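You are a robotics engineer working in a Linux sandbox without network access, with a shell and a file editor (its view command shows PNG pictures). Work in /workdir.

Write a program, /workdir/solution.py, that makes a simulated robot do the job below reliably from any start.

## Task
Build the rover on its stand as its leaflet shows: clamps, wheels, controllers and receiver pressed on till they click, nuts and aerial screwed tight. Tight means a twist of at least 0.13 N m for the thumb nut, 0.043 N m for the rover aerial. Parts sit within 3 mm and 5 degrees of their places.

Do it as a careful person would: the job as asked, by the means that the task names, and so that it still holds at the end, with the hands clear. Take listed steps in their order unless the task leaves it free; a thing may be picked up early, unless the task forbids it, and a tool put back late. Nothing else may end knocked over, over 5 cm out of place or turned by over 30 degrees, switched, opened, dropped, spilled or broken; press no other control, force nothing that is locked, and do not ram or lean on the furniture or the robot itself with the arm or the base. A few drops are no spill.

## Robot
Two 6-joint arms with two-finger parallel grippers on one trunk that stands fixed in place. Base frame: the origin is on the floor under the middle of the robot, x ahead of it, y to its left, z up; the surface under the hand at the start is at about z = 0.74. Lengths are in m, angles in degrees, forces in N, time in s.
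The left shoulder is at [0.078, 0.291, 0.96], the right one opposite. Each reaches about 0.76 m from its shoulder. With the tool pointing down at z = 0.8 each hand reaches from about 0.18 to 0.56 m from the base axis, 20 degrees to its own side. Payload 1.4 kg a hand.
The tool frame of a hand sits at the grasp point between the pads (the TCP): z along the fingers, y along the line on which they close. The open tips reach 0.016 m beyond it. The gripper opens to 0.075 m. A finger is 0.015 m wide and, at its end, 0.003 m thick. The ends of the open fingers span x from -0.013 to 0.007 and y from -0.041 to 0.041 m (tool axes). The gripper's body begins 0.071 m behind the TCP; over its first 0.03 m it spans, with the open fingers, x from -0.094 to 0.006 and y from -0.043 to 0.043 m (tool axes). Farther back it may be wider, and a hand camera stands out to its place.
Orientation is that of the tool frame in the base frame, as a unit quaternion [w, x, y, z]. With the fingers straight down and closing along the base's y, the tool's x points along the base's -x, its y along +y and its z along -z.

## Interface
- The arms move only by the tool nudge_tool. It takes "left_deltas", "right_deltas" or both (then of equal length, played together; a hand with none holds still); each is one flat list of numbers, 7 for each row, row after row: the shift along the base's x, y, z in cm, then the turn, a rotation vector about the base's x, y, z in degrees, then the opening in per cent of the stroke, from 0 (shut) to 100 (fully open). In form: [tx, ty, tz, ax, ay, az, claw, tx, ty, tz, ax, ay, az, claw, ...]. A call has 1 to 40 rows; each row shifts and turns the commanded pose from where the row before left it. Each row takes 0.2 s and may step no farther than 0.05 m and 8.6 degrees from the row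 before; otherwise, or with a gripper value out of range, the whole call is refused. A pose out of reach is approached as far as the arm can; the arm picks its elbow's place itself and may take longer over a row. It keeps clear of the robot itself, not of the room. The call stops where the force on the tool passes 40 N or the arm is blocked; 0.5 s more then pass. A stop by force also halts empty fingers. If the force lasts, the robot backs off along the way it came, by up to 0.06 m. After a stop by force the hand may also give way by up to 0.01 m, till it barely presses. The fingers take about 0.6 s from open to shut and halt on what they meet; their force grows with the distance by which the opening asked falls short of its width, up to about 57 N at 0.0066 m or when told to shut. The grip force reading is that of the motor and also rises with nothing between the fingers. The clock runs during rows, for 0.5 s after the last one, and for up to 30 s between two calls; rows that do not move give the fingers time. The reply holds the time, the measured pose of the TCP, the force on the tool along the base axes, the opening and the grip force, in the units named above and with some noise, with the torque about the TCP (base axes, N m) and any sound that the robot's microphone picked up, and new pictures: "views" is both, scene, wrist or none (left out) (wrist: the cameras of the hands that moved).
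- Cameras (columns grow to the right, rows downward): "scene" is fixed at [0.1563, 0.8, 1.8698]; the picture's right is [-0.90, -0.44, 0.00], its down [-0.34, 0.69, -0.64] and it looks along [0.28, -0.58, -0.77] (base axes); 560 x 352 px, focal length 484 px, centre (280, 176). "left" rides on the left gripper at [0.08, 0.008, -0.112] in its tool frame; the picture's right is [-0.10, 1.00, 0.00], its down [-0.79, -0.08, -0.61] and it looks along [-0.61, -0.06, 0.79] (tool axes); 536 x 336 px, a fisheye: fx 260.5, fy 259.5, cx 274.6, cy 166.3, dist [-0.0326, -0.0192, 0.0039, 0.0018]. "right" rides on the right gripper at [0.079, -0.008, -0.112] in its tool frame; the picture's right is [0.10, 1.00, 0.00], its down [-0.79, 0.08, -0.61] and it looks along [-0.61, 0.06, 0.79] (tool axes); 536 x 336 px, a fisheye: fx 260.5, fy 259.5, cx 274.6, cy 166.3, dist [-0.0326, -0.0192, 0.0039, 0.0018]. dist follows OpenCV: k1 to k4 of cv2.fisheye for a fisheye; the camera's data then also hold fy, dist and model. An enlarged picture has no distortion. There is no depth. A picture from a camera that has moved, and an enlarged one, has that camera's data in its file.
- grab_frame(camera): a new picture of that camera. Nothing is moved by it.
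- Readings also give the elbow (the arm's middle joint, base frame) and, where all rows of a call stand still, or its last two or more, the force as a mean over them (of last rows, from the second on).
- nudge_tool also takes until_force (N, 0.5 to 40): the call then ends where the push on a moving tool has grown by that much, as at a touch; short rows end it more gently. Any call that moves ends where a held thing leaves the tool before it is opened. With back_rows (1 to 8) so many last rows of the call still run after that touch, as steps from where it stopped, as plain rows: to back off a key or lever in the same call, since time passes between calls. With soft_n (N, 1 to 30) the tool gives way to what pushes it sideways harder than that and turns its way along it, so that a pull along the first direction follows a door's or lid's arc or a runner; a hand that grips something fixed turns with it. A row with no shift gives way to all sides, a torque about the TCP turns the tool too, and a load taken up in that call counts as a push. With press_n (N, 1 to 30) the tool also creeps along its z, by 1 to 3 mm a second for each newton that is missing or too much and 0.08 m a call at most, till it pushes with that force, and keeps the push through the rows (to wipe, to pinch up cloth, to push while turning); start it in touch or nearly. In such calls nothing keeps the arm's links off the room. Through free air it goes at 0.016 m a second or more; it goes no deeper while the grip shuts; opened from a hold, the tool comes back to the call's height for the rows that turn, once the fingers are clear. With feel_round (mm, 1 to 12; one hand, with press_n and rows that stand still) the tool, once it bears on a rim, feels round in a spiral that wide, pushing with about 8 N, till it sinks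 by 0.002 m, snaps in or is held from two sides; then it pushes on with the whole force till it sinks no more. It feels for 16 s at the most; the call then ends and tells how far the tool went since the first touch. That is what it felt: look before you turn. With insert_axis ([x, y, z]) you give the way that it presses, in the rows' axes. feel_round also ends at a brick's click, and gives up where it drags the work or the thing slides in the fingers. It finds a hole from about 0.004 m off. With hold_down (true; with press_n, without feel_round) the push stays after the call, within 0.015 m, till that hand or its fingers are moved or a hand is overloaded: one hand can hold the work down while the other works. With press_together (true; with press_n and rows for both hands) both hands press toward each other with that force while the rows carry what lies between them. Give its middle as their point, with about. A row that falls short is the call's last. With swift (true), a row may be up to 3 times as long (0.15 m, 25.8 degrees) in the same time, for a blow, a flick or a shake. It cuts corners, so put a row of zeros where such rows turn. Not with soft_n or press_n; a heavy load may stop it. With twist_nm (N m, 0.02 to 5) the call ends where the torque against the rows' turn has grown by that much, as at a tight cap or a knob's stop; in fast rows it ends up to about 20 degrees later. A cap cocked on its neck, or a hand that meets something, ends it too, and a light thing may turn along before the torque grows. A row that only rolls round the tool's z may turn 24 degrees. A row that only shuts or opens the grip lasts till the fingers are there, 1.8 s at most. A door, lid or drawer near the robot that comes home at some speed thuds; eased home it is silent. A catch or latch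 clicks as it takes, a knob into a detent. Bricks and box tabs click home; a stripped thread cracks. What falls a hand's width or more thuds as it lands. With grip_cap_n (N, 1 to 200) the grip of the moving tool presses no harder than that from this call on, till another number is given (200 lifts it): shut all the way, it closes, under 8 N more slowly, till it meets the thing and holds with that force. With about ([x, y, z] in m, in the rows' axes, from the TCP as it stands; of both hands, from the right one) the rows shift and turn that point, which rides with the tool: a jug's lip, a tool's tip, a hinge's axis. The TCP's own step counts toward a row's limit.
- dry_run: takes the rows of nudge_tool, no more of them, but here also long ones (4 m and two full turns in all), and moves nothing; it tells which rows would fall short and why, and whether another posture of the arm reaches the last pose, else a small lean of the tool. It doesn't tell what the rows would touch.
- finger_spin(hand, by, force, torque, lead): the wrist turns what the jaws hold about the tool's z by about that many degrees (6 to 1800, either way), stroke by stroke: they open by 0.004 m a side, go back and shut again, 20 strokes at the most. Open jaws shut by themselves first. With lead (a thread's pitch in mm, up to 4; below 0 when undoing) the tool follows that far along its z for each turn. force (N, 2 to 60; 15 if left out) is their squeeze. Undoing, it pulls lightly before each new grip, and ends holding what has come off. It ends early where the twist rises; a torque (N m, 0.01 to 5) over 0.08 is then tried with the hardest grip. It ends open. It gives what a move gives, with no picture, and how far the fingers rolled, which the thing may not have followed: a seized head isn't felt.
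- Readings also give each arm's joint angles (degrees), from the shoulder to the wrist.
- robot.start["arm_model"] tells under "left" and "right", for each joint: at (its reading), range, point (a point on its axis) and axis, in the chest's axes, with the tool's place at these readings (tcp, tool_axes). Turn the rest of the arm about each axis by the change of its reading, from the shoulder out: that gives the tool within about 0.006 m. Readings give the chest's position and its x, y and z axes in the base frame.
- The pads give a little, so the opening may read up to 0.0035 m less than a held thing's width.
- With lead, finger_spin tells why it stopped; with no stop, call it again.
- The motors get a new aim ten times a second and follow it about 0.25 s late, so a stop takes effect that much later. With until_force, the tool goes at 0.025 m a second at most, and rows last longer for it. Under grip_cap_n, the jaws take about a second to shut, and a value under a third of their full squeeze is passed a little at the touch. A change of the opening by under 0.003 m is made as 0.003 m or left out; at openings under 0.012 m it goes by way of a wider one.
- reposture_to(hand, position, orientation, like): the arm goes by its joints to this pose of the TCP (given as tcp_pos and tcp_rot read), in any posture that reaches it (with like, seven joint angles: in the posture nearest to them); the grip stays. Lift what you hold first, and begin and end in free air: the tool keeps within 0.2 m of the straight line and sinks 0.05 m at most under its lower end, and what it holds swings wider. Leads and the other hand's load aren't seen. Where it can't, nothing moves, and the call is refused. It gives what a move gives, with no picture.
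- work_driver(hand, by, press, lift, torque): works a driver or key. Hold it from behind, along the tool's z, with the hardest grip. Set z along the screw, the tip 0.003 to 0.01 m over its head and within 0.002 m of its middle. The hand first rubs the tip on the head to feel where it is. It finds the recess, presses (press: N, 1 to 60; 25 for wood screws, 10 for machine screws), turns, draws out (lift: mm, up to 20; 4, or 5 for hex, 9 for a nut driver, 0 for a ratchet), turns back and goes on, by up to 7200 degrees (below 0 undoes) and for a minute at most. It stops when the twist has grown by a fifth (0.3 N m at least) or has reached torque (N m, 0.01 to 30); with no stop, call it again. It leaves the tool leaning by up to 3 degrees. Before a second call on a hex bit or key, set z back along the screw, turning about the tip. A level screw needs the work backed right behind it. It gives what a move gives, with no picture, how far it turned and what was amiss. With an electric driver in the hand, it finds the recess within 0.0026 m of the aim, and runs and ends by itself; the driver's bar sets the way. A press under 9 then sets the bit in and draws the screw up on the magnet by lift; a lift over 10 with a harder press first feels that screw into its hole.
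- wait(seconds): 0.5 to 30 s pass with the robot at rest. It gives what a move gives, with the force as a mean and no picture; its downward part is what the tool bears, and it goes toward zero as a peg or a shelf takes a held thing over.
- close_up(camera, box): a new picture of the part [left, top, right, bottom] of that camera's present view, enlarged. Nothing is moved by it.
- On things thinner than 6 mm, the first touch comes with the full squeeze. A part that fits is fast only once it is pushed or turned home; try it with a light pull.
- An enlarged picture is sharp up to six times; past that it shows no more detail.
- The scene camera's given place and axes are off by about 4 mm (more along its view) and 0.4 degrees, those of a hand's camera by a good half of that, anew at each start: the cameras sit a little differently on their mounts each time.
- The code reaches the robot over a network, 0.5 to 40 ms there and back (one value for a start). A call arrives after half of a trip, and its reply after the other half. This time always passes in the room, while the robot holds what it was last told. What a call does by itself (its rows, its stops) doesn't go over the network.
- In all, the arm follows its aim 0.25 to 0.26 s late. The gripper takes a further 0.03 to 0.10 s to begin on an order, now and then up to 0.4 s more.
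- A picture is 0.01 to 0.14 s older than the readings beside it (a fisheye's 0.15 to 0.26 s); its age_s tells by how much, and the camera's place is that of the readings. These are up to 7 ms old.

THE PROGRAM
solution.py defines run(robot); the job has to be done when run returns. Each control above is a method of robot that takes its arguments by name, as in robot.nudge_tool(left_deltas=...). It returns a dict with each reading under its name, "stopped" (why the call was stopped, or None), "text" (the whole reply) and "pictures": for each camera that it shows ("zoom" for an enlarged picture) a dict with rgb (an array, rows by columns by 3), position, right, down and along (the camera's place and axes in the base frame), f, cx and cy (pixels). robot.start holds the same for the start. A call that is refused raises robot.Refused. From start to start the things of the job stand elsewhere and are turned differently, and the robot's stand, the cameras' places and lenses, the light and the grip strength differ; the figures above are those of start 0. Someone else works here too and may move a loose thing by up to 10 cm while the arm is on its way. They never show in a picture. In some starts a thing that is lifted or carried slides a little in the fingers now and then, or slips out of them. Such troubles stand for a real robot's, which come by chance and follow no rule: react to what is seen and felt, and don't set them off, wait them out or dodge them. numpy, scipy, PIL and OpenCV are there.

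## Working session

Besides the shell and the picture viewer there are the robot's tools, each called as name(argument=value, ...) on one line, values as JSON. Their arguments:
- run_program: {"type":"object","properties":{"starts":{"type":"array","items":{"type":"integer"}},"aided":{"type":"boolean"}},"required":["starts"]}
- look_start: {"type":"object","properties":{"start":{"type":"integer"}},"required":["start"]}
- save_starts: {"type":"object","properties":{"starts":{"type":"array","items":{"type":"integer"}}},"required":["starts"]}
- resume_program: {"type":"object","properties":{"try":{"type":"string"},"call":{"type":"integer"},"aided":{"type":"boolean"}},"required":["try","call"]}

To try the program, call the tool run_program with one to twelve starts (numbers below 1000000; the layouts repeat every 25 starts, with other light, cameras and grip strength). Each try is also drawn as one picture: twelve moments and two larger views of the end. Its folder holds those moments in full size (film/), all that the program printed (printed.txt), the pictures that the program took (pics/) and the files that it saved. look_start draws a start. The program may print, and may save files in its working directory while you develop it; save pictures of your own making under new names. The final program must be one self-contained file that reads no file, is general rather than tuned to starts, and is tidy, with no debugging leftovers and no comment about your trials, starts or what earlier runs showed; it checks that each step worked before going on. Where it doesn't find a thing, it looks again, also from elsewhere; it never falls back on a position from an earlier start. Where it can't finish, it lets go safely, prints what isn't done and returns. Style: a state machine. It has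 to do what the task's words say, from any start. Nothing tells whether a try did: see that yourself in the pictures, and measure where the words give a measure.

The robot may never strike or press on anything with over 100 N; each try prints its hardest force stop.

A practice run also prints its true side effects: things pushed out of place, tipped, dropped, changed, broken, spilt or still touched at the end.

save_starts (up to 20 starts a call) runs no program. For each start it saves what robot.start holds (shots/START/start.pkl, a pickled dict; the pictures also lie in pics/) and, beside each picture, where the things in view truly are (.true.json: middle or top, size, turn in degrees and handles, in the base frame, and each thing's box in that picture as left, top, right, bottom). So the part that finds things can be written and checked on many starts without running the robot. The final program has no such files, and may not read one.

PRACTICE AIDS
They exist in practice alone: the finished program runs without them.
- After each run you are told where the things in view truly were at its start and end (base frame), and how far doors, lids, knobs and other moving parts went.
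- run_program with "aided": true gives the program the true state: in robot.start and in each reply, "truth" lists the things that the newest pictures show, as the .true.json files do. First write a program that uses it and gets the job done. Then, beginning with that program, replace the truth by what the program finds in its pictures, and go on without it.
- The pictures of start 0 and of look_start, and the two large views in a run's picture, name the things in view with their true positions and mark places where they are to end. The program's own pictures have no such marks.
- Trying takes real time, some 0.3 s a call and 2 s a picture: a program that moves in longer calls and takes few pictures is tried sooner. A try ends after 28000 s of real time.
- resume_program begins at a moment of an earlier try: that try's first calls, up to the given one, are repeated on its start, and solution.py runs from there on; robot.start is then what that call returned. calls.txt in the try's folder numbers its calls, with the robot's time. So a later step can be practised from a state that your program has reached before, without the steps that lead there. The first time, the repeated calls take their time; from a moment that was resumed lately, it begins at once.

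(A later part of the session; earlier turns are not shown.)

```bash
cd /workdir; cat src/e_world.py src/f_plan.py
```

```text
from d_arms import *  #dev


# ---------------------------------------------------------------- finding things on the table

def kind(count, signs, rest=np.eye(4), period=360):
    """How many there are, how they lie, their symmetry, and their signs: a paint, its middle (mm) and area (mm2)."""
    return SimpleNamespace(count=count, signs=signs, rest=rest, period=period)


KINDS = {
    'chassis': kind(1, [('orange', (-90, 0, 4), 100, 1500), ('dark', (0, 0, 5), 9000, 40000)], shift(z=STAND / MM)),
    'rack': kind(2, [('wood', (62, 0, 5), 5000, 26000)]),
    'holder': kind(1, [('wood', (0, 0, 5), 500, 3500)], period=90),
    'deck': kind(1, [('blue', (0, 0, 4), 3500, 16000)]),
    'battery': kind(1, [('blue', (0, 0, 12), 900, 5500)], period=180),
    'clamp': kind(2, [('orange', (0, 0, 3), 250, 2400)], pose(rx(90), (0, 0, 7.85 * MM))),
    'motor': kind(4, [('red', (0, 0, -14.6), 50, 600)], pose(ry(90), (0, 0, 9.9 * MM))),
    'nut': kind(2, [('red', (0, 0, 7), 120, 900)], period=10),
    'controller': kind(2, [('red', (0, 0, 5), 50, 1500), ('any', (0, 0, 8), 200, 2400)], period=180),
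    'receiver': kind(1, [('dark', (0, 0, 7), 200, 2000), ('any', (0, 0, 7), 300, 2400)]),
    'wheel': kind(4, [('yellow', (0, 0, 0), 200, 2500)], pose(rx(-90), (0, 0, 27.3 * MM)), 180),
    'aerial': kind(1, [('black', (0, 0, 30), 300, 2500)], pose(ry(90), (0, 0, 6 * MM))),
}
WORK_AREA = np.array([[0.22, -0.78], [0.84, 0.56]])


def surface(solids, spacing=2.5 * MM):
    """Points along all edges of the solids, and more sparsely over their ends."""
    points = []
    for s in solids:
        ends = list(s.corners[s.edges[:, :2]])
        for ring in np.split(s.corners, 2):
            lines = [(ring[0], ring[1], ring[3], ring[2])] if len(ring) == 4 else []
            for a, b, c, d in lines:
                n = int(np.linalg.norm(b - a) / (3 * spacing)) + 2
                ends += list(zip(np.linspace(a, b, n)[1:-1], np.linspace(c, d, n)[1:-1]))
        points += [np.linspace(a, b, int(np.linalg.norm(b - a) / spacing) + 2) for a, b in ends]
    points = np.vstack(points)
    return points[np.unique(np.round(points / (0.5 * spacing)), axis=0, return_index=True)[1]]


SURFACES = {name: surface(solids) for name, solids in MODELS.items()}


class Thing:
    """A thing that lies loose, or rides on a parent: the chassis or an arm."""

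    def __init__(self, name, M, merit=0.0):
        self.name, self.local, self.parent, self.merit = name, M, None, merit
        self.home, self.spread = None, 8.0

    @property
    def pose(self):
        return self.local if self.parent is None else self.parent.pose @ self.local

    @property
    def solids(self):
        return MODELS[self.name]

    def put(self, M, parent=None):
        self.parent, self.local = parent, M if parent is None else inv(parent.pose) @ M


def with_contents(name):
    return MODELS[name] + [s.moved(M) for inner, M in CONTENTS.get(name, []) for s in MODELS[inner]]


def within_reach(point):
    near = min(np.linalg.norm(point[:2] - shoulder(hand)[:2]) for hand in SIDE) < 0.78
    return near and (point[:2] > WORK_AREA[0]).all() and (point[:2] < WORK_AREA[1]).all()


def blobs(view, paint, height, areas, others):
    """The places on the table of the patches of a paint that have the right size and belong to nothing known."""
    mask = (view.busy() if paint == 'any' else view.paints()[PAINTS.index(paint)] > 0.5).astype(np.uint8)
    for solids, M in others:
        for s in solids:
            corners = move(M, s.corners)
            if corners[:, 2].min() > 0.01 and s.paint != 'wood':
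                cv2.fillConvexPoly(mask, cv2.convexHull(np.round(view.pixel(corners)).astype(np.int32)), 0)
    scale = view.f * MM / np.linalg.norm(view.ground(view.size / 2, height) - view.pose[:3, 3])
    brush = np.ones((int(2 * scale) * 2 + 1,) * 2, np.uint8)
    mask = cv2.morphologyEx(mask, cv2.MORPH_CLOSE, brush)
    if paint in ('any', 'black', 'dark'):
        mask = cv2.morphologyEx(mask, cv2.MORPH_OPEN, brush)
    _, _, stats, middles = cv2.connectedComponentsWithStats(mask)
    for pixels, uv in zip(stats[1:, 4], middles[1:]):
        point, right, below = view.ground(uv + [(0, 0), (1, 0), (0, 1)], height)
        area = pixels * abs(np.cross(right - point, below - point)[2]) / MM ** 2
        if areas[0] < area < areas[1] and within_reach(point):
            yield point


def recognise(view, name, spot, point, others):
    """The best pose of a kind of thing that lies with its spot at point, and the merit of the fit."""
    sort, solids, back = KINDS[name], with_contents(name), inv(view.pose)
    size = np.linalg.norm(SURFACES[name] - spot, axis=1).max()
    scale = view.f / move(back, point)[2]
    reach = (0.009 + 0.2 * size) * scale
    view = view.crop(view.pixel(move(back, point)), reach + (size + 0.03) * scale)
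    cell, finds = int(np.clip(round(size * scale / 20), 1, 4)), []
    for yaw in np.arange(0, sort.period, 10 if size > 0.05 else 15):
        M = pose(rz(yaw)) @ sort.rest
        M[:3, 3] = point - M[:3, :3] @ spot
        edges, faces = outline(view, solids, back @ M, others, 100), patches(view, solids, back @ M, others, 70)
        if len(edges[0]) >= 12:
            step, score = slide(view, back @ M, edges, faces, cell, reach)
            M[:3, 3] += view.ground(view.pixel(move(back, point)) + step, point[2]) - point
            finds.append((score, M))
    best = (np.eye(4), 0.0)
    for _, M in sorted(finds, key=lambda f: -f[0])[:3]:
        fit = snap(view, solids, back @ M, back @ M, doubt([0.5, 0.5, 8, 6, 6, 0.5], level(M)), others,
                   (3 * cell + 2, 2 * cell + 2, cell + 2, 3, 3, 2, 2))
        shown = len(patches(view, solids, fit.pose, others)[1]) / max(len(patches(view, solids, fit.pose)[1]), 1)
        merit = fit.found * paint_match(view, solids, fit.pose, others) * min(1.0, 0.4 + shown)
        best = max(best, (view.pose @ fit.pose, merit), key=lambda b: b[1])
    return best


def overlap(one, two):
    """Whether two things would stand in each other."""
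    if 'rack' in (one.name, two.name):
        return False
    small, large = sorted((one, two), key=lambda t: np.ptp(SURFACES[t.name], axis=0).prod())
    points, shape = move(inv(large.pose) @ small.pose, SURFACES[small.name]), SURFACES[large.name]
    return np.mean(((points > shape.min(0) - MM) & (points < shape.max(0) + MM)).all(1)) > 0.3


def detect(view, names, known, others):
    """The things of these kinds that a view shows beside the known ones, best first; others may hide them."""
    finds, things = [], []
    for name in names:
        for paint, spot, *areas in KINDS[name].signs:
            spot = np.array(spot) * MM
            finds += [Thing(name, *recognise(view, name, spot, point, others))
                      for point in blobs(view, paint, TABLE + move(KINDS[name].rest, spot)[2], areas, others)]
    for thing in sorted(finds, key=lambda t: -t.merit):
        wanted = sum(t.name == thing.name for t in known + things) < KINDS[thing.name].count
        if wanted and thing.merit > 0.28 and not any(overlap(thing, t) for t in known + things):
            things.append(thing)
    return things


def overview(robot):
    """The work area as the scene camera sees it, pieced together from enlarged pictures."""
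    whole = view_of(robot.start['pictures']['scene'])
    corners = np.array([(x, y, TABLE) for x in WORK_AREA[:, 0] for y in WORK_AREA[:, 1]])
    corners = move(inv(whole.pose), corners)
    uv = whole.pixel(corners)
    low, high = np.maximum(uv.min(0), 0).astype(int), np.minimum(uv.max(0), whole.size).astype(int)
    zoom = corners[:, 2].mean() / whole.f / (0.9 * MM)
    tile, area = (whole.size / zoom).astype(int), cv2.convexHull(uv.astype(np.float32))
    centre = (whole.centre - low) * zoom
    size = tuple(int(v) for v in (high - low) * zoom)
    rgb = np.zeros(size[::-1] + (3,), np.uint8)
    starts = [np.linspace(a, b - t, int((b - a - t) / (t - 4)) + 2).astype(int) for a, b, t in zip(low, high, tile)]
    for corner in itertools.product(*starts):
        frame = (corner + tile * np.array([(0, 0), (1, 0), (1, 1), (0, 1)])).astype(np.float32)
        if cv2.intersectConvexConvex(area, frame)[0] > 0.05 * np.prod(tile):
            picture = robot.close_up(camera='scene', box=[int(v) for v in (*frame[0], *frame[2])])['pictures']['zoom']
            k = whole.f * zoom / picture['f']
            warp = np.array([[k, 0, centre[0] - k * picture['cx']], [0, k, centre[1] - k * picture['cy']]])
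            cv2.warpAffine(np.ascontiguousarray(picture['rgb']), warp, size, rgb, borderMode=cv2.BORDER_TRANSPARENT)
    return View(rgb, whole.f * zoom, centre, whole.pose)
from e_world import *  #dev


# ---------------------------------------------------------------- grips and where the hand fits

PAD = np.array([0, 0, 11 * MM])
LEANS = range(-30, 56, 5)
HOVER, HEADROOM = 0.045, 0.095


def pinches(sites, width, leans=LEANS, cost=0.0, yaws=(0, 180)):
    """Ways to pinch a lying part. A site has the closing line as its y, and its origin where the fingertips end."""
    found = []
    for site, lean, yaw in itertools.product(sites, leans, yaws):
        R, a = tool_axes(yaw, lean), np.radians(abs(lean))
        M = site @ pose(R, UP * (5 * np.cos(a) + 6 * np.sin(a)) * MM - R @ PAD)
        found.append(SimpleNamespace(pose=M, width=width * MM, cost=cost + abs(lean - 15) / 100))
    return found


def about_x(height, angle):
    return shift(z=height) @ pose(rx(angle))


CROSS = pose(rz(90))
GRIPS = {
    'motor': pinches([about_x(9.9, roll) @ shift(25, 0, -5.5) for roll in range(-40, 50, 10)], 5,
                     range(-30, 31, 10))
    + pinches([about_x(9.9, roll) @ shift(-13, 0, -3) for roll in range(-30, 31, 10)], 20, range(-30, 51, 10), 0.5)
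    + pinches([shift(-8, 0, 5) @ CROSS], 41.1, cost=1),
    'clamp': pinches([shift(x, -4.2, z) for x in (-32, -26, -16, 16, 26, 32) for z in (2.5,)], 8.4, range(-35, 51, 5)),
    'wheel': pinches([shift(x, 0, z) for x in (-8, 0, 8) for z in (36,)], 20),
    'battery': pinches([shift(x, 0, 7.5) for x in (0,)], 34.8)
    + pinches([shift(x, 0, 7.5) for x in (-22, 22)], 34.8, cost=1) + pinches([shift(0, 0, 7.5) @ CROSS], 69.8, cost=2),
    'deck': pinches([shift(0, 0, 1.8)], 52.1) + pinches([shift(x, 0, 1.8) for x in (-30, 30)], 52.1, cost=0.5)
    + pinches([shift(x, 0, 1.8) for x in (-65, 65)], 52.1, cost=1.5),
    'nut': pinches([shift(z=5.5)], 19.6, yaws=(0,)),
    'controller': pinches([shift(z=8.2) @ CROSS], 26.9) + pinches([shift(z=8.2)], 19.6, cost=0.3),
    'receiver': pinches([shift(z=5.6) @ CROSS], 34) + pinches([shift(z=5.6)], 21.5, cost=0.3),
    'aerial': pinches([shift(z=13.5)], 12.2, yaws=(0,)),
}
TURNS = {'motor': 4, 'clamp': 2, 'battery': 2, 'controller': 2, 'nut': 24, 'aerial': 24}


@functools.lru_cache
def likenesses(name):
    """The turns of a part that leave it looking the same."""
    n = TURNS.get(name, 1)
    return np.array([pose(rz(360 * k / n)) for k in range(n)])


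@functools.lru_cache
def grip_poses(name):
    """The tool's pose in the part's frame, for each likeness and grip."""
    rest = np.eye(4) if name == 'aerial' else KINDS[name].rest
    return likenesses(name)[:, None] @ inv(rest) @ np.array([grip.pose for grip in GRIPS[name]])


def way_out(T):
    """The direction in which open fingers come to and leave the tool pose T."""
    d = UP - T[..., 2:3, 1] * T[..., :3, 1] - 0.2 * T[..., :3, 2]
    return d / np.linalg.norm(d, axis=-1, keepdims=True)


def nudged(T, step):
    T = T.copy()
    T[..., :3, 3] += step
    return T


@functools.lru_cache(64)
def hand_shape(width):
    """The hand's faces and corners; its body counts as some millimetres larger than it is."""
    solids = fingers(width) + PALM
    extra = np.array([0, 0.5, 2] * 2 + [4] * len(PALM)) * MM
    return (np.vstack([s.normals for s in solids]), np.concatenate([s.offsets + e for s, e in zip(solids, extra)]),
            np.vstack([s.corners for s in solids]), np.repeat(extra, 8))


def clearance(T, width, points):
    """How far the hand keeps from the points and from the table."""
    normals, offsets, corners, extra = hand_shape(round(width, 3))
    least = (move(T, corners)[:, 2] - extra).min() - TABLE
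    local = move(inv(T), points)
    local = local[(np.abs(local[:, 1]) < corners[:, 1].max() + 0.005) & (local[:, 2] < 0.022)]
    return min(least, (local @ normals.T - offsets).reshape(len(local), len(offsets) // 6, 6).max(2).min(initial=1))


def wrist_clear(arm, T, points):
    frames = links(arm.hand, inverse(arm.hand, T))
    joints = np.array([move(frames[2], np.array([-ELBOW_STEP, 0, FORE - 0.06])), frames[3][:3, 3], frames[4][:3, 3]])
    low = joints[joints[:, 2] < points[:, 2].max(initial=0) + 0.047]
    return joints[:, 2].min() > TABLE + 0.047 and all(np.linalg.norm(points - j, axis=1).min() > 0.047 for j in low)


class Station:
    """A part's pose, where it is to be taken or left (along way_in), with what stands round it. Rates the grips there."""

    def __init__(self, name, M, around, way_in=None, thing=None, skewed=False):
        self.name, self.pose, self.around, self.way_in, self.thing = name, M, around, way_in, thing
        self.tools, self.own, self.known = M @ grip_poses(name), move(thing.pose if thing else M, SURFACES[name]), {}
        self.slacks = ((3, 0), (1.5, 0.3)) if way_in is not None else ((14, 1), (9, 1.3)) if skewed else ((7, 0), (4, 0.3), (2.5, 0.8))

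    def strain(self, arm):
        """For each likeness and grip, a cost that grows near the ends of the arm's reach; beyond them it is infinite."""
        if arm not in self.known:
            T = self.tools
            room = np.minimum(arm.room(T), arm.room(nudged(T, HOVER * way_out(T))) + 1)
            lowest = (T[..., 2, :3] @ hand_shape(0.01)[2].T - hand_shape(0.01)[3]).min(-1) + T[..., 2, 3]
            self.known[arm] = np.where((room > 1) & (lowest > TABLE), 1.5 * np.exp(-np.abs(room) / 8), np.inf)
        return self.known[arm]

    def space(self, v, g):
        """The widest opening that there is room for, and the cost of how tight it is; or None."""
        if (v, g) not in self.known:
            T, width = self.tools[v, g], GRIPS[self.name][g].width
            around = self.around[np.abs(self.around - T[:3, 3] + 0.09 * T[:3, 2]).max(1) < 0.15]
            points, self.known[v, g] = np.vstack([around, self.own]), None
            shut = [(nudged(T, d * (UP if self.way_in is None else self.way_in)), width, around) for d in (0, 0.012)]
            for slack, cost in self.slacks:
                opening, least = min(width + 2 * slack * MM, STROKE), 2.5 * MM
                for trial in shut + [(nudged(T, d * way_out(T)), opening, points) for d in (0, 0.01, 0.025, HOVER)]:
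                    least = min(least, clearance(*trial)) if least > 0.6 * MM else least
                if least > 0.6 * MM:
                    self.known[v, g] = opening, cost + 0.5 * (2.5 - least / MM)
                    break
        return self.known[v, g]

    def hold(self, arm, g):
        """The best way for the arm to have grip g here, or None."""
        strain = self.strain(arm)[:, g]
        for v in np.argsort(strain)[:min(np.isfinite(strain).sum(), 10)]:
            if self.space(v, g) and wrist_clear(arm, self.tools[v, g], self.around):
                opening, cost = self.space(v, g)
                return SimpleNamespace(thing=self.thing, tool=self.tools[v, g], part=self.pose @ likenesses(self.name)[v],
                                       width=GRIPS[self.name][g].width, opening=opening, cost=cost + strain[v])
        return None


def cheapest(options):
    return min((option for option in options if option), key=lambda option: option.cost, default=None)


def hopes(arms, sources, targets):
    """For each way to pair them, the least that each grip can cost, going by the arms' reach alone."""
    own = np.array([grip.cost for grip in GRIPS[sources[0].name]])
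    return [(own + source.strain(arm).min(0) + target.strain(arm).min(0), arm, source, target)
            for arm, source, target in itertools.product(arms, sources, targets)]


def hope(arms, sources, targets):
    return min(costs.min() for costs, *_ in hopes(arms, sources, targets))


def best_carry(arms, sources, targets):
    """The best way for one arm to carry a part from one of the sources to one of the targets, or None."""
    options = [(cost, g, *pair) for costs, *pair in hopes(arms, sources, targets) for g, cost in enumerate(costs)]
    best = None
    for least, g, arm, source, target in sorted(options, key=lambda option: option[0]):
        if least >= (best.cost - 0.1 if best else np.inf):
            break
        leave = target.hold(arm, g)
        take = leave and source.hold(arm, g)
        if take:
            cost = GRIPS[source.name][g].cost + take.cost + leave.cost
            best = cheapest([best, SimpleNamespace(arm=arm, take=take, leave=leave, cost=cost, staged=False)])
    return best


def poke(arms, point, push, around):
    """An arm and the pose in which its shut fingers best press on a point along the direction push; or None."""
    tips = np.array([(x, y, 16) for x in (-5.6, 6) for y in (-2.8, 2.8)]) * MM
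    found = []
    for arm, yaw, lean in itertools.product(arms, range(-90, 91, 15), range(10, 61, 10)):
        R = tool_axes(yaw, lean)
        reach = tips @ R.T @ push
        T = pose(R, point - R @ tips[reach > reach.max() - 0.5 * MM].mean(0))
        if R[:, 2] @ push > 0.55:
            room = min(arm.room(nudged(T, -d * push)) for d in (0, 0.025))
            found.append((1.5 * np.exp(-room / 8) + 2 - 2 * R[:, 2] @ push, room, arm, T))
    for _, room, arm, T in sorted(found, key=lambda f: f[0]):
        if room > 2 and all(clearance(nudged(T, -d * push), 0.0, around) > 2.5 * MM for d in (0, 0.012, 0.025)) \
                and wrist_clear(arm, T, around):
            return arm, T
    return None
```

```bash
cd /workdir; cat src/g_job.py; cat dev/harness.py; cat solution.py
```

```text
from f_plan import *  #dev


# ---------------------------------------------------------------- the job

PARK = np.array([0, -50, 110, 85, 90, 0.0])
STANCES = ((25, 0, 0), (25, 0, 70), (35, 35, 30), (55, 0, 0), (40, 0, 0, 0.22), (35, -35, -30), (25, 0, -70), (10, 0, 0))
SEARCH_ORDER = (('chassis',), ('rack',), ('holder', 'deck', 'battery'), ('clamp', 'motor', 'nut', 'controller', 'receiver'))


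def seat(name, base, x, y, z, depth, R=None, way=UP, finish='rest'):
    """A part's place on its base (mm), how deep it sinks after it can first touch, and the side that it comes from."""
    home = shift(x, y, z) @ pose(R)
    return SimpleNamespace(name=name, base=base, home=home, poses=[home], depth=depth * MM, way=np.array(way, float),
                           inside=min(depth - 2, 5) * MM, finish=finish, thing=None, done=False)


def clamp_seat(x):
    """A clamp is held with a finger under it, so it is left with its peg half in, leaning away from the hand."""
    place = seat('clamp', 'chassis', x, 0, SOCKET_TOP, 5, rz(90), finish='poke')
    place.poses = [shift(x, 0, SOCKET_TOP - 3.8) @ pose(ry(10) @ rx(side)) @ shift(z=12) @ CROSS for side in (-4, 4)]
    return place


def leaflet():
    """The steps in the leaflet's order; within a step, the far places come first."""
    corners = list(itertools.product((AXLE, -AXLE), (1, -1)))
    return [*[seat('motor', 'chassis', x, s * 35.4, 10, SOCKET_TOP, rz(90 * s) @ ry(90)) for x, s in corners],
            clamp_seat(AXLE), clamp_seat(-AXLE),
            *[seat('wheel', 'chassis', x, s * 64, 10, 10, rz(90 - 90 * s) @ rx(-90), (0, s, 0), 'click') for x, s in corners],
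            seat('battery', 'chassis', 0, 0, 0, 5.4), seat('deck', 'chassis', 0, 0, POST_TOP, STUD_TOP - POST_TOP),
            *[seat('nut', 'deck', x, 0, DECK_FLOOR, STUD_TOP - POST_TOP - DECK_FLOOR, finish='screw') for x in (POST, -POST)],
            *[seat('controller', 'deck', x, 0, DECK_FLOOR, 4.4, rz(90), finish='click') for x in (15.7, -15.3)],
            seat('receiver', 'deck', -71.4, 0, DECK_FLOOR, 4.4, rz(90), finish='click'),
            seat('aerial', 'deck', MAST, 0, MAST_FOOT, MAST_TOP - MAST_FOOT, finish='screw')]


class Workbench:
    """The two arms and what is known of the things before them, with the basic moves and looks."""

    def __init__(self, robot):
        self.robot, self.arms = robot, [Arm(hand, robot) for hand in SIDE]
        self.arms[0].other, self.arms[1].other = self.arms[::-1]
        self.things, self.chassis = [], None

    def points(self, without=None):
        return np.vstack([move(t.pose, SURFACES[t.name]) for t in self.things if t is not without and t.parent not in self.arms])

    def bodies(self, view, without=None):
        """All that may hide something in a view."""
        back = inv(view.pose)
        near = [t for t in self.things if t is not without and t.pose[2, 3] > 0
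                and view.inside(view.pixel(move(back @ t.pose, SURFACES[t.name][::5])), -10).any()]
        hands = []
        if hasattr(view, 'arm'):
            other = view.arm.other
            hands = [(fingers(round(view.width, 4)), view.tool), (fingers(round(other.width, 4)), back @ other.pose)]
        return [(t.solids, back @ t.pose) for t in near] + hands

    def travel(self, arm, M, still=1):
        """Goes to M by the joints, with hand and load high enough over all that stands on the table."""
        if np.abs(inverse(arm.other.hand, arm.other.aim) - PARK).max() > 15:
            self.park(arm.other)
        self.swing(arm, M, still)

    def park(self, arm):
        self.swing(arm, arm.at(PARK), 0)

    def swing(self, arm, M, still):
        shape = hand_shape(STROKE)[2]
        if arm.load:
            shape = np.vstack([shape, move(arm.load.local, SURFACES[arm.load.name][::10])])
        ceiling = max(TABLE + HEADROOM, self.points()[:, 2].max() + 0.02 if self.things else 0)
        start, end = arm.q, arm.joints(M)
        path = []
        for q in np.linspace(start, end, int(np.abs(end - start).max() / 6) + 2):
            P = arm.at(q)
            P = nudged(P, UP * max(0, ceiling - move(P, shape)[:, 2].min()))
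            path.append(arm.at(np.clip(arm.joints(P), LOW, HIGH)))
        arm.follow(path + [M], still)

    def viewpoint(self, arm, target, lean, side=0.0, roll=0.0, distance=0.11):
        """A tool pose that shows the target, leaned as asked or as much more as the arm's reach needs."""
        for more in range(0, 60, 5):
            R = tool_axes(heading(target - shoulder(arm.hand)), lean + more, side) @ rz(roll)
            M = pose(R, target - distance * R[:, 2])
            M[2, 3] += max(0, TABLE + HEADROOM - move(M, hand_shape(STROKE)[2])[:, 2].min())
            if arm.room(M) > 4:
                return M
        return None

    def sight_chassis(self, arm, view, tries=40):
        """Finds the chassis in a view and learns from it; tells whether it was found."""
        guess = inv(view.pose) @ self.chassis.pose
        covariance = arm.calibration.doubt(view, self.chassis.pose)
        others = self.bodies(view, self.chassis)
        fit = locate(view, self.chassis.solids, guess, 2 * covariance + doubt([0.1] * 3 + [0.4] * 3), others, tries)
        trace('chassis', view, fit, self.chassis.solids, others, guess)  #dev
        if fit.found > 0.5:
            arm.calibration.add(view, self.chassis.pose, fit)
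            view.pose = arm.calibration.camera(view)
        return fit if fit.found > 0.5 else None

    def measure_camera(self, arm):
        """Finds how the camera sits on the hand from how it sees the fingers."""
        arm.open_to(0.03)
        view = arm.look(move(arm.pose, np.array([0, 0, -0.005])), 0.04)
        solids = fingers(round(view.width, 4), 'grey')
        fit = locate(view, solids, view.tool, doubt([0.2, 0.2, 0.2, 2, 2, 4], inv(view.tool)))
        trace('fingers', view, fit, solids, (), view.tool)  #dev
        arm.open_to(STROKE, 0)
        if fit.found > 0.4:
            tip = np.array([0, 0, 0.01])
            arm.calibration.camera_shift = tip - move(inv(view.tool) @ fit.pose, tip)

    def calibrate(self, arm):
        target = move(self.chassis.pose, np.array([0, 0, 0.01]))
        seen = 0
        for i, stance in enumerate(STANCES):
            M = self.viewpoint(arm, target, *stance)
            if M is not None:
                self.travel(arm, M, 2)
                if i == 0:
                    self.measure_camera(arm)
                    arm.send([], 3)
                seen += bool(self.sight_chassis(arm, arm.look(target, 0.125), 150 if seen < 3 else 40))
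        return seen

    def add(self, thing):
        self.things.append(thing)
        for name, M in CONTENTS.get(thing.name, []):
            self.things.append(Thing(name, thing.pose @ M))
            self.things[-1].home = thing

    def survey(self):
        for arm in self.arms:
            self.park(arm)
        view = overview(self.robot)
        keep('overview', (view.rgb, view.f, view.centre, view.pose))  #dev
        for names in SEARCH_ORDER:
            for thing in detect(view, names, self.things, self.bodies(view)):
                self.add(thing)
        self.chassis = self.things[0]
        for t in self.things:
            if t.name == 'wheel' and t.pose[1, 3] < self.chassis.pose[1, 3]:
                t.put(t.pose @ pose(ry(180)))
        M = self.chassis.pose
        self.chassis.put(pose(rz(heading(M[:, 0])), (*M[:2, 3], TABLE + STAND)))

    # ------------------------------------------------------------ planning

    def staging_places(self, thing):
        """Poses on free parts of the table where a part can be laid down to be taken anew."""
        shape, around = SURFACES[thing.name][::7], cKDTree(self.points(thing)[:, :2])
        middle, places = self.chassis.pose[1, 3], []
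        for yaw in range(0, KINDS[thing.name].period, 20):
            spots = [pose(rz(yaw), (x, middle + y, TABLE)) @ KINDS[thing.name].rest
                     for x in np.arange(0.32, 0.57, 0.04) for y in np.arange(-0.42, 0.33, 0.04)]
            places += [M for M in spots if around.query(move(M, shape)[:, :2], distance_upper_bound=0.022)[0].min() > 1]
        return places

    def base_of(self, place):
        return next(t for t in self.things if t.name == place.base)

    def targets(self, place):
        M = self.base_of(place).pose
        return [Station(place.name, M @ P, self.points(place.thing), M[:3, :3] @ place.way) for P in place.poses]

    def sources(self, things, skews):
        """The stations of loose parts; at a skew, the shutting fingers are left to turn the part by that much."""
        return [Station(t.name, t.pose @ level(t.pose) @ pose(rz(skew)) @ inv(level(t.pose)), self.points(t), thing=t,
                        skewed=skew != 0) for t in things for skew in skews]

    def by_stage(self, source, targets):
        """The best carry to a staging place from which the part can go to one of the targets."""
        around = self.points(source.thing)
        stages = [Station(source.name, P, around, UP) for P in self.staging_places(source.thing)[::3]]
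        hopes = [(hope(self.arms, [source], [s]) + hope(self.arms, [s], targets), s) for s in stages]
        found = []
        for cost, stage in sorted(hopes, key=lambda h: h[0])[:12]:
            first = np.isfinite(cost) and best_carry(self.arms, [source], [stage])
            second = first and best_carry(self.arms, [Station(source.name, stage.pose, around)], targets)
            if second:
                first.cost, first.staged = first.cost + second.cost, True
                found.append(first)
        return cheapest(found)

    def route(self, things, place):
        """The next carry toward a seat: straight there if one grip suits both ends, else to a staging place."""
        targets = self.targets(place)
        for skews in ((0,), (-15, 15), (-30, 30)):
            sources = self.sources(things, skews)
            best = best_carry(self.arms, sources, targets)
            if best and best.cost < 4:
                return best
            for source in sorted(sources, key=lambda s: min(s.strain(arm).min() for arm in self.arms)):
                best = cheapest([best, self.by_stage(source, targets)])
                if best:
                    return best
        return None
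"""Development only: traces, checkpoints."""
import sys,os,pickle,time,builtins,json
sys.path.insert(0,'/workdir/src'); sys.path.insert(0,'/workdir/dev')
from dv import *
class Link:
    def __init__(s,robot,calls=0): s.robot=robot; s.calls=calls; s.start=robot.start; s.Refused=robot.Refused; s.t=robot.start['t']; s.log=[]
    def __getattr__(s,name):
        if name.startswith('__'): raise AttributeError(name)
        def call(**k):
            r=getattr(s.robot,name)(**k); s.calls+=1; s.t=r.get('t',s.t)
            if r.get('sound') or r.get('stopped'): say('   !',name,'sound:',r.get('sound'),'stopped:',r.get('stopped'))
            if r.get('truth'): H.truth=r['truth']
            return r
        return call
    def __reduce__(s): return (int,(s.calls,))
H=SimpleNamespace(truth=[],link=None,n=0,pictures=True)
def say(*a):
    with open('log.txt','a') as f: print(f'[{H.link.calls} {H.link.t:.0f}s]' if H.link else '',*[np.round(x,2) if isinstance(x,(float,np.ndarray,np.floating)) else x for x in a],file=f)
def trace(tag,view,fit,solids,others,guess):
    H.n+=1; name=f'{H.link.calls:04d}_{tag}' if H.link else f'x{H.n}_{tag}'
    d=gap_(view.pose@guess,view.pose@fit.pose)
    say('  see',tag,'found',fit.found,'surprise',round(fit.surprise,1),'moved',d)
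    if H.pictures:
        os.makedirs('tr',exist_ok=True)
        Image.fromarray(draw(view,[(solids,fit.pose)],others,scale=1,text=f'{name} {fit.found:.2f}')).save(f'tr/{name}.jpg',quality=88)
        pickle.dump(dict(rgb=view.rgb,f=view.f,centre=view.centre,pose=view.pose,fit=fit.pose,guess=guess,tool=getattr(view,'tool',None),width=getattr(view,'width',None)),open(f'tr/{name}.pkl','wb'))
def gap_(A,B): return np.r_[turn_vector(B[:3,:3]@A[:3,:3].T),(B[:3,3]-A[:3,3])/MM]
def keep(name,x): pickle.dump(x,open(name+'.pkl','wb'))
def checkpoint(job,label):
    os.makedirs('ck',exist_ok=True); pickle.dump(job,open(f'ck/{H.link.calls:04d}_{label}.pkl','wb'))
builtins.say,builtins.trace,builtins.keep,builtins.checkpoint=say,trace,keep,checkpoint
def start_no(): return int(os.getcwd().split('_start')[1].split('_')[0].split('/')[0])
def truth(*names):
    for t in H.truth:
        if any(n in str(t.get('name')) for n in names): say('   TRUTH',{k:v for k,v in t.items() if k not in('size','box','handles','boxes')})
def begin(robot,cls):
    """A fresh job, or the one saved at the moment that this run resumes from."""
    if robot.start['t']>0:
        best=None
        for f in sorted(glob.glob('/workdir/runs/*/ck/*.pkl'),key=os.path.getmtime):
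            if f.split('/')[3].split('_start')[1].split('_')[0]==os.getcwd().split('_start')[1].split('_')[0] and f.split('/')[3][:3]+'/'+f.split('/')[-1][:4] in open('/workdir/dev/resume.txt').read().split(): best=f
        job=pickle.load(open(best,'rb')); H.link=Link(robot,job.robot); job.robot=H.link
        for a in job.arms: a.robot=H.link
        say('resumed',best)
        return job
    H.link=Link(robot); return cls(H.link)
import sys; sys.path.insert(0,'/workdir/dev')
from harness import *
from h_skills import *
def run(robot):
    w=begin(robot,Handler); rng=np.random.default_rng(start_no()); log=[]
    def both(paths,tag,still=0):
        n=max(len(p) for p in paths); d={}
        for a,p in zip(w.arms,paths):
            rows=[]
            for M in list(p)+[p[-1]]*(n-len(p)+still):
                x=gap(a.aim,M); rows+=[*(x[3:]/10),*x[:3],60.]; a.aim=M
            d[a.hand+'_deltas']=[float(v) for v in rows]
        r=w.robot.nudge_tool(**d)
        for a,p in zip(w.arms,paths):
            a.update(r); log.append(dict(hand=a.hand,tag=tag,path=np.array(p),read=a.read,q=a.q,force=a.force,torque=a.torque,stopped=r['stopped'],t=r['t']))
            if r['stopped']: a.aim=a.read
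    for k,(x,y,lean,yaw,roll) in enumerate([(0.42,0.25,5,0,0),(0.52,0.22,25,-20,0),(0.62,0.2,40,-10,0),(0.68,0.25,50,0,0),(0.5,0.3,15,0,80),(0.56,0.2,40,30,0),(0.6,0.25,75,-20,90)]):
        goal=[pose(tool_axes(s*yaw,lean)@rz(s*roll),(x,s*y,0.9)) for s in (1,-1)]
        if min(a.room(g) for a,g in zip(w.arms,goal))<3: say('skip',k); continue
        both([steps_between(a.aim,g,0.045,8) for a,g in zip(w.arms,goal)],'go',1)
        for i in range(22):
            paths=[]
            for a,g in zip(w.arms,goal):
                if i<6:
                    top=nudged(g,np.r_[rng.normal(size=2)*0.5,4]*MM); paths.append([nudged(a.aim,UP*0.004),nudged(top,UP*0.003),top,nudged(top,-UP*0.004),nudged(top,-UP*0.008)])
                elif i<16:
                    e=beyond(g,np.r_[rng.normal(size=3)*0.7,rng.normal(size=3)*7]); paths.append(steps_between(a.aim,e,1,99)+[]) if 0 else paths.append([beyond(a.aim,gap(a.aim,e)*f) for f in (1/3,2/3,1)])
                else:
                    paths.append([beyond(a.aim,np.r_[np.zeros(3),rng.normal(size=3)*1.5])])
            both(paths,'peck' if i<6 else 'move' if i<16 else 'tiny')
            if i in (5,10): both([[a.aim] for a in w.arms],'rest',1)
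        keep('ident',log)
```

```bash
cd /workdir; cat src/h_skills.py; cat dev/s_015.py
```

```text
from g_job import *  #dev


# ---------------------------------------------------------------- handling parts

SQUEEZE = {'motor': 25, 'aerial': 20, 'nut': 25}


class Handler(Workbench):
    """Takes parts, lays them down and fits them."""

    def sight(self, thing, view, guess, covariance, tries=30):
        """A thing's pose as a view shows it near a guess, and the merit of the find."""
        others, guess = self.bodies(view, thing), inv(view.pose) @ guess
        fit = locate(view, thing.solids, guess, covariance, others, tries)
        trace(thing.name, view, fit, thing.solids, others, guess)  #dev
        return view.pose @ fit.pose, fit.found

    def resting(self, thing):
        """How a loose thing should lie, going by where it was last seen, and how far it may differ from that."""
        M, rest, far = thing.pose, KINDS[thing.name].rest, thing.spread
        racks = [t for t in self.things if t.name == 'rack' and t is not thing]
        under = [move(inv(t.pose) @ M, SURFACES[thing.name])[:, :2] / MM - (53, 0) for t in racks]
        if thing.home or any((np.abs(p) < (86, 48)).all(1).any() for p in under):
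            return M, doubt([2, 2, far / 2 + 1, far, far, 2.5], level(M))
        M = pose(rz(heading((M @ inv(rest))[:, 0])), (*M[:2, 3], TABLE + rest[2, 3])) @ pose(rest[:3, :3])
        return M, doubt([0.4, 0.4, far / 2 + 1, far, far, 0.7], level(M))

    def refresh(self, thing, view):
        """Takes a loose thing's pose from a view; tells whether it was found there."""
        guess, covariance = self.resting(thing)
        M, found = self.sight(thing, view, guess, covariance + view.arm.calibration.doubt(view, guess))
        if found < 0.45:
            return False
        for t in self.things:
            if t.home is thing and t.spread > 4:
                t.put(M @ inv(thing.pose) @ t.pose)
        thing.put(M)
        thing.spread = 2.0
        return True

    def inspect(self, arm, thing, tool):
        """Looks at a part and its neighbours from the side that the hand will come from."""
        M = nudged(tool, -0.09 * tool[:3, 2])
        M[2, 3] += max(0, TABLE + HEADROOM - move(M, hand_shape(STROKE)[2])[:, 2].min())
        if arm.room(M) < 2:
            M = self.viewpoint(arm, thing.pose[:3, 3], 25)
        self.travel(arm, M, 2)
        view = arm.look(thing.pose[:3, 3], 0.11)
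        near = [t for t in self.things if t.parent is None and t is not self.chassis and t is not thing and t.spread > 4
                and view.inside(view.pixel(move(inv(view.pose), t.pose[:3, 3])), 30)]
        for t in near:
            self.refresh(t, view)
        return self.refresh(thing, view)

    def take(self, arm, hold):
        thing, way = hold.thing, way_out(hold.tool)
        tool_in_part, likeness = inv(thing.pose) @ hold.tool, inv(thing.pose) @ hold.part
        arm.claw = 100 * hold.opening / STROKE
        above = nudged(hold.tool, HOVER * way)
        if np.abs(gap(arm.pose, above)[:3]).max() > 25 or np.abs(gap(arm.pose, above)[3:5]).max() > 90:
            self.travel(arm, above)
        else:
            arm.line(nudged(above, UP * 0.01), 0.025, 0)
        arm.line(nudged(hold.tool, 0.7 * HOVER * way), still=2)
        if not self.refresh(thing, arm.look(thing.pose[:3, 3], self.size(thing) + 0.02)):
            raise Trouble(f'the {thing.name} is not where it was')
        self.pinch(arm, hold, thing.pose @ tool_in_part, thing.pose @ likeness, way)
        arm.line(nudged(arm.pose, UP * 0.015), 0.005, 0)
        arm.line(nudged(arm.pose, UP * 0.03), still=2)
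        self.feel_load(arm, arm.look(thing.pose[:3, 3], self.size(thing) + 0.01))

    def pinch(self, arm, hold, tool, part, way):
        """Comes along a way to the pose tool and shuts on the part, which the fingers then set straight."""
        thing = hold.thing
        arm.line(nudged(tool, 0.55 * HOVER * way), still=0)
        arm.line(tool, 0.008)
        arm.settle(tool, (1.5, 1.5, 1.5, 1, 1, 1), tries=4)
        arm.open_to(0, 4, grip_cap_n=SQUEEZE.get(thing.name, 200))
        say('   grip', arm.width / MM, 'for', hold.width / MM, gap(tool, arm.pose))  #dev
        if not -4.5 * MM < arm.width - hold.width < 2.5 * MM:
            arm.open_to(hold.opening)
            arm.line(nudged(tool, HOVER * way))
            raise Trouble(f'the fingers missed the {thing.name}')
        miss = six_numbers(inv(tool) @ arm.pose) * (0, 1, 0, 1, 0, 1)
        thing.put(arm.pose @ inv(tool @ small_pose(miss)) @ part, arm)
        arm.load, thing.home = thing, None

    @staticmethod
    def size(thing):
        return np.linalg.norm(SURFACES[thing.name], axis=1).max()

    def feel_load(self, arm, view):
        """Takes from a view how the part sits in the fingers."""
        thing = arm.load
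        at = inv(thing.local) @ pose(None, PAD)
        M, found = self.sight(thing, view, thing.pose, doubt([0.7, 3, 0.7, 1, 0.5, 1], at), 15)
        if found < 0.45:
            M, found = self.sight(thing, view, thing.pose, doubt([2, 10, 2, 4, 1, 4], at), 50)
        if found > 0.35:
            thing.put(M, arm)
        return found > 0.35

    def let_go(self, arm, opening, parent=None):
        thing, arm.load = arm.load, None
        thing.put(thing.pose, parent)
        arm.send([arm.read], 1)
        arm.open_to(opening, 3)
        arm.line(nudged(arm.pose, 0.012 * way_out(arm.pose)), 0.004, 0)
        arm.line(nudged(arm.pose, (HOVER - 0.012) * way_out(arm.pose)), still=2)

    def lay_down(self, carry):
        arm, thing = carry.arm, carry.arm.load
        self.travel(arm, nudged(carry.leave.part @ inv(thing.local), UP * 0.04), 2)
        self.feel_load(arm, arm.look(thing.pose[:3, 3], self.size(thing) + 0.01))
        tool = carry.leave.part @ inv(thing.local)
        arm.line(nudged(tool, -UP * MM), 0.008)
        arm.settle(nudged(tool, -UP * MM), (3, 3, 3, 3, 3, 1.5), tries=2)
        self.let_go(arm, carry.leave.opening)
        thing.spread = 3.0

    # ------------------------------------------------------------ fitting

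    def sight_base(self, place, view):
        """The pose of the thing that a seat is on, as a view shows it."""
        base = self.base_of(place)
        if base is self.chassis:
            fit = self.sight_chassis(view.arm, view, 12)
            return base.pose if fit is None else view.pose @ fit.pose
        covariance = 2 * view.arm.calibration.doubt(view, base.pose) + doubt([0.2, 0.2, 0.3, 0.5, 0.5, 0.3])
        M, found = self.sight(base, view, base.pose, covariance, 12)
        return M if found > 0.4 else base.pose

    def aim_at(self, fitting, radius):
        """Looks at the held part and its seat together."""
        arm, place = fitting.arm, fitting.place
        view = arm.look(fitting.goal[:3, 3] + place.depth * fitting.way, radius)
        self.feel_load(arm, view)
        fitting.goal = self.sight_base(place, view) @ fitting.in_base

    def line_up(self, arm, hold, place):
        """Brings the held part to just before its seat."""
        base = self.base_of(place).pose
        fitting = Fitting(arm, place, hold.part, inv(base) @ hold.part, base[:3, :3] @ place.way)
        self.travel(arm, nudged(fitting.tool(place.depth + 0.012), 0.02 * UP), 2)
        self.aim_at(fitting, 0.11)
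        arm.line(fitting.tool(place.depth + 0.005), 0.008, 2)
        self.aim_at(fitting, 0.02 + self.size(arm.load))
        return fitting

    def insert(self, fitting):
        """Sets the part into its seat; where it meets a rim, it is lifted and set down anew."""
        place, radius = fitting.place, 0.02 + self.size(fitting.thing)
        for method in METHODS[place.name]:
            say('   method', method)  #dev
            if method == 'tip':
                fitting.tip_in(fitting.far_corner())
            elif method == 'feel':
                fitting.feel(10)
            else:
                fitting.hover(place.depth + 1.5 * MM, (0, 0))
                say('     hover', fitting.height() / MM, fitting.aside() / MM)  #dev
                fitting.advance((0, 0))
            self.aim_at(fitting, radius)
            say('   INSERTED', method, fitting.height() / MM, fitting.aside() / MM, six_numbers(inv(fitting.goal) @ fitting.thing.pose))  #dev
            if fitting.height() < place.inside:
                return
        raise Trouble(f'the {place.name} does not go into its seat')

    def poke(self, place):
        """Presses a part home with the shut fingers."""
        thing, M = place.thing, self.base_of(place).pose
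        way, home = M[:3, :3] @ place.way, M @ place.home
        point = home[:3, 3] + way * (move(pose(home[:3, :3]), SURFACES[thing.name]) @ way).max()
        proud = (thing.pose - home)[:3, 3] @ way
        arm, tool = poke(self.arms, point, -way, self.points(thing)) or (None, None)
        if arm is None:
            raise Trouble(f'there is no room to press on the {thing.name}')
        arm.claw = 0.0
        self.travel(arm, nudged(tool, way * (proud + 0.015) + UP * 0.02), 2)
        self.sight_base(place, arm.look(point, 0.11))
        arm.line(nudged(tool, way * (proud + 0.003)), 0.006)
        arm.settle(nudged(tool, way * (proud + 0.003)), (2, 2, 2, 1.5, 1.5, 1.5), tries=3)
        arm.line(tool, 0.003)
        clicked = arm.press(tool, point, way)
        arm.line(nudged(tool, way * 0.012), 0.004, 0)
        arm.claw = 60.0
        arm.line(nudged(tool, way * 0.02 + UP * 0.025), still=2)
        return arm, clicked

    def arc(self, place):
        """An arm, its tool poses along the longest clockwise turn of a part on its stud, and the room to open."""
        station = self.targets(place)[0]
        count, best = TURNS[place.name], (0, None, None)

        def longest(free):
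            runs = [[(v - k) % count for k in range(count) if all(free[(v - j) % count] for j in range(k + 1))]
                    for v in range(count) if free[v]]
            return max(runs, key=len, default=[])

        options = [(longest(station.strain(arm)[:, g] < 0.8), arm, g) for arm in self.arms for g in range(len(GRIPS[place.name]))]
        for run, arm, g in sorted(options, key=lambda option: -len(option[0])):
            if len(run) > best[0]:
                run = longest([v in run and bool(station.space(v, g)) and station.space(v, g)[1] < 0.8
                               and wrist_clear(arm, station.tools[v, g], station.around) for v in range(count)])
                best = max(best, (len(run), arm, station.tools[run, g]), key=lambda b: b[0])
        if best[0] < 3:
            raise Trouble(f'there is no room to turn the {place.name}')
        return best[1:]


METHODS = {name: ('plain', 'feel', 'plain', 'feel') for name in KINDS}


class Fitting:
    """The moves that bring a held part home: goal is its pose there, way the direction from which it comes."""

    def __init__(self, arm, place, goal, in_base, way):
        self.arm, self.place, self.goal, self.in_base, self.way, self.thing = arm, place, goal, in_base, way, arm.load
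        self.across = np.linalg.svd(way[None])[2][1:]

    def tool(self, height, aside=(0, 0)):
        return nudged(self.goal, height * self.way + np.asarray(aside) @ self.across) @ inv(self.thing.local)

    def height(self):
        return (self.thing.pose - self.goal)[:3, 3] @ self.way

    def aside(self):
        return self.across @ (self.thing.pose - self.goal)[:3, 3]

    def hover(self, height, aside, slack=0.5):
        tool = self.tool(height, aside)
        self.arm.line(tool, 0.004)
        self.arm.settle(tool, np.r_[0.6, 0.6, 0.6, slack + 0.5 * np.abs(self.way)], self.thing.local, 4)

    def push(self, M, force, steps=2):
        self.arm.lean_on(M, force, (M @ self.thing.local)[:3, 3], steps=steps)

    def advance(self, aside):
        """Moves the part in until it is home or stuck; returns how far it is from home."""
        height = self.height()
        while height > 0.7 * MM:
            target = max(height - 5 * MM, -1.5 * MM)
            self.arm.line(self.tool(target, aside), 0.003)
            if self.height() > target + 2 * MM:
                self.push(self.arm.pose, -4 * self.way)
            before, height = height, self.height()
            say('     advance', height / MM, self.aside() / MM)  #dev
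            if height > before - 1.2 * MM:
                break
        return height

    def far_corner(self):
        """The corner of the part that lies farthest from the hand."""
        return np.sign((self.goal[:3, :3].T @ (self.arm.pose[:3, 2] + (0.01, 0.02, 0)))[:2])

    def tip_in(self, corner):
        """Dips one corner of a flat-bottomed part into its fence, pushes it into the fence's corner and lays it flat."""
        size, depth = self.thing.solids[0].corners[:, :2].max(0), self.place.depth
        point, slopes = np.r_[size * corner, 0], np.degrees(2 * MM / size) * corner
        inward = np.r_[corner, 0] * -1.8 * MM

        def tool(share, offset, height):
            tilted = pose(rx(-share * slopes[1]) @ ry(share * slopes[0]), point + offset + UP * height)
            return self.goal @ tilted @ pose(None, -point) @ inv(self.thing.local)

        self.arm.line(tool(1, inward, depth + 2 * MM), 0.005)
        self.arm.settle(tool(1, inward, depth + 2 * MM), (1, 1, 0.6, 0.7, 0.7, 0.8), self.thing.local @ pose(None, point), 4)
        self.arm.line(tool(1, inward, depth - 2.6 * MM), 0.002)
        say('     dipped', move(inv(self.goal) @ self.thing.pose, point) / MM - point / MM)  #dev
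        sideways = self.goal[:3, :3] @ np.r_[corner, 0] * 1.6
        self.push(tool(1, 0, depth - 2.6 * MM), sideways, steps=3)
        say('     cornered', move(inv(self.goal) @ self.thing.pose, point) / MM - point / MM)  #dev
        aims = [self.arm.pushing(tool(k, 0, depth - 2.6 * MM), sideways - 2.5 * (1 - k) * UP, move(self.goal, point))
                for k in np.linspace(0.85, 0, 6)]
        self.arm.send(aims, 1)
        say('     flat', six_numbers(inv(self.goal) @ self.thing.pose))  #dev
        M = self.tool(0)
        self.arm.send([self.arm.pushing(M, 0.5 * sideways - 4 * UP, self.goal[:3, 3], twist) for twist in (0.2, 0.2, -0.2, -0.2, 0)], 1)
        say('     twisted', six_numbers(inv(self.goal) @ self.thing.pose))  #dev
        return self.height()

    def feel(self, force):
        """Lets the hand feel round on the rim for the opening."""
        self.arm.send([], 3, press_n=force, feel_round=3, insert_axis=(-self.way).tolist())
        say('     felt', self.arm.reply['text'])  #dev
        self.arm.resync()
        say('     resync', self.arm.reply['t'], self.height() / MM, self.aside() / MM, self.arm.force)  #dev
import sys; sys.path.insert(0,'/workdir/dev')
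from harness import *
from h_skills import *
import h_skills, traceback
STEPS={3:[0,1,4,6,7],9:[2,3,5,8,9],4:[2,3,5,8,9],5:[11,13,17,12],8:[10,11,14,15,16],2:[11,14,15,16,17]}
def check(w,arm,p):
    t=p.thing; home=w.base_of(p).pose@p.home
    view=arm.look(home[:3,3],0.03+w.size(t)); B=w.sight_base(p,view); home=B@p.home
    M,f=w.sight(t,view,B@inv(w.base_of(p).pose)@t.pose,doubt([2,2,2,2,2,3],level(home)))
    L=likenesses(p.name); k=np.argmin([np.abs(six_numbers(inv(home@l)@M)[:3]).max() for l in L])
    say('RESULT',p.name,gap(home@L[k],M),f); truth(p.name,'deck')
    t.put(w.base_of(p).pose@inv(B)@M,w.chassis)
    return gap(home@L[k],M)
def screw(w,p):
    arm,tools=w.arc(p); t=p.thing; home=w.base_of(p).pose@p.home; width=GRIPS[p.name][0].width
    say('ARC',arm.hand,len(tools),np.degrees(np.arccos(-tools[0][2,2])),[round(heading(T[:,2])) for T in tools])
    h=(t.pose-home)[2,3]; arm.claw=100*(width+0.008)/STROKE
    w.travel(arm,nudged(tools[0],UP*h+0.03*way_out(tools[0])),2)
    B=w.sight_base(p,arm.look(home[:3,3],0.1)); tools=B@inv(w.base_of(p).pose)@tools
    caps=[8]*40; down=0
    for i in range(40):
        arm.line(nudged(tools[0],UP*h),0.008); arm.settle(nudged(tools[0],UP*h),(2,2,2,1.2,1.2,1.2),tries=2)
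        cap=8 if down<2 else (8,8,11,15,20,27,36,48,57,57)[down]
        if p.name=='aerial' and down>=2: cap=(6,6,6,8,11,15,20,27,36,57)[down]
        arm.open_to(0,3,grip_cap_n=cap); g=gap(nudged(tools[0],UP*h),arm.pose); T0=arm.torque
        path=[nudged(P,UP*(h-0.0015)) for A,B in zip(tools,tools[1:]) for P in steps_between(A,B,1,8)]
        half=len(path)//2
        st=arm.send(arm.led(arm.pose,path[:half])); T1=arm.torque; F1=arm.force
        st=arm.send(arm.led(arm.pose,path[half:])); T2=arm.torque
        say('STROKE',i,'cap',cap,'w',arm.width*1000,arm.reply[arm.hand+'_finger_force'],'at',g,'end',gap(nudged(tools[-1],UP*h),arm.pose),'T',T0,T1,T2,'F',F1,arm.force,st)
        arm.open_to(width+0.008,2)
        arm.send(arm.led(arm.pose,[nudged(P,UP*(h+0.001)) for P in path[::-1]]),1); say('   back T',arm.torque)
        g=check(w,arm,p); h=g[5]*MM
        if h<0.9*MM or down: down+=1
        if down>=10 or 'crack' in arm.heard: break
    arm.line(nudged(arm.pose,UP*0.04 if p.name=='nut' else 0.05*way_out(arm.pose)))
def run(robot):
    w=begin(robot,Handler); n=start_no()
    if n==8:
        for k in ('battery','controller','receiver'): METHODS[k]=('tip','tip','feel')
    if not w.things:
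        w.survey()
        for a in w.arms: say('calibrated',w.calibrate(a),a.calibration.x)
        w.seats=leaflet()
        checkpoint(w,'calibrated')
    for i in STEPS[n]:
      p=w.seats[i]
      if p.done: continue
      try:
        for k in range(4):
            loose=[t for t in w.things if t.name==p.name and t.parent is None]
            t0=time.process_time(); c=w.route(loose,p); t=c.take.thing
            say('ROUTE',p.name,c.arm.hand,c.take.width*1000,c.staged,c.cost,t.pose[:3,3]*1000,time.process_time()-t0)
            say('inspect',w.inspect(c.arm,t,c.take.tool))
            c=w.route([t],p)
            w.take(c.arm,c.take)
            if not c.staged: break
            w.lay_down(c)
        a=c.arm; p.thing=t
        f=w.line_up(a,c.leave,p); checkpoint(w,'lined'); w.fitting=f; w.carry=c
        w.insert(f)
        if p.finish=='click': say('CLICK',a.press(f.tool(0,f.aside()),f.goal[:3,3],f.way))
        else: f.push(a.pose,-2*f.way)
        if p.finish=='screw':
            base=a.pose; at=pose(None,t.pose[:3,3])
            a.send(a.led(a.pose,[nudged(at@pose(rz(-k))@inv(at)@base,-UP*0.002) for k in range(5,31,5)]),1)
        w.let_go(a,c.leave.opening,w.chassis)
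        g=check(w,a,p); checkpoint(w,p.name)
        if p.finish=='poke' or p.finish=='click' and 'click' not in a.heard:
            a,ok=w.poke(p); say('POKE',ok); t.put(w.base_of(p).pose@p.home,w.chassis); check(w,a,p)
        if p.finish=='screw': screw(w,p)
        p.done=True; checkpoint(w,p.name+'_done')
      except Exception as e:
        say('TROUBLE',traceback.format_exc())
        if any(a.load for a in w.arms): return
```

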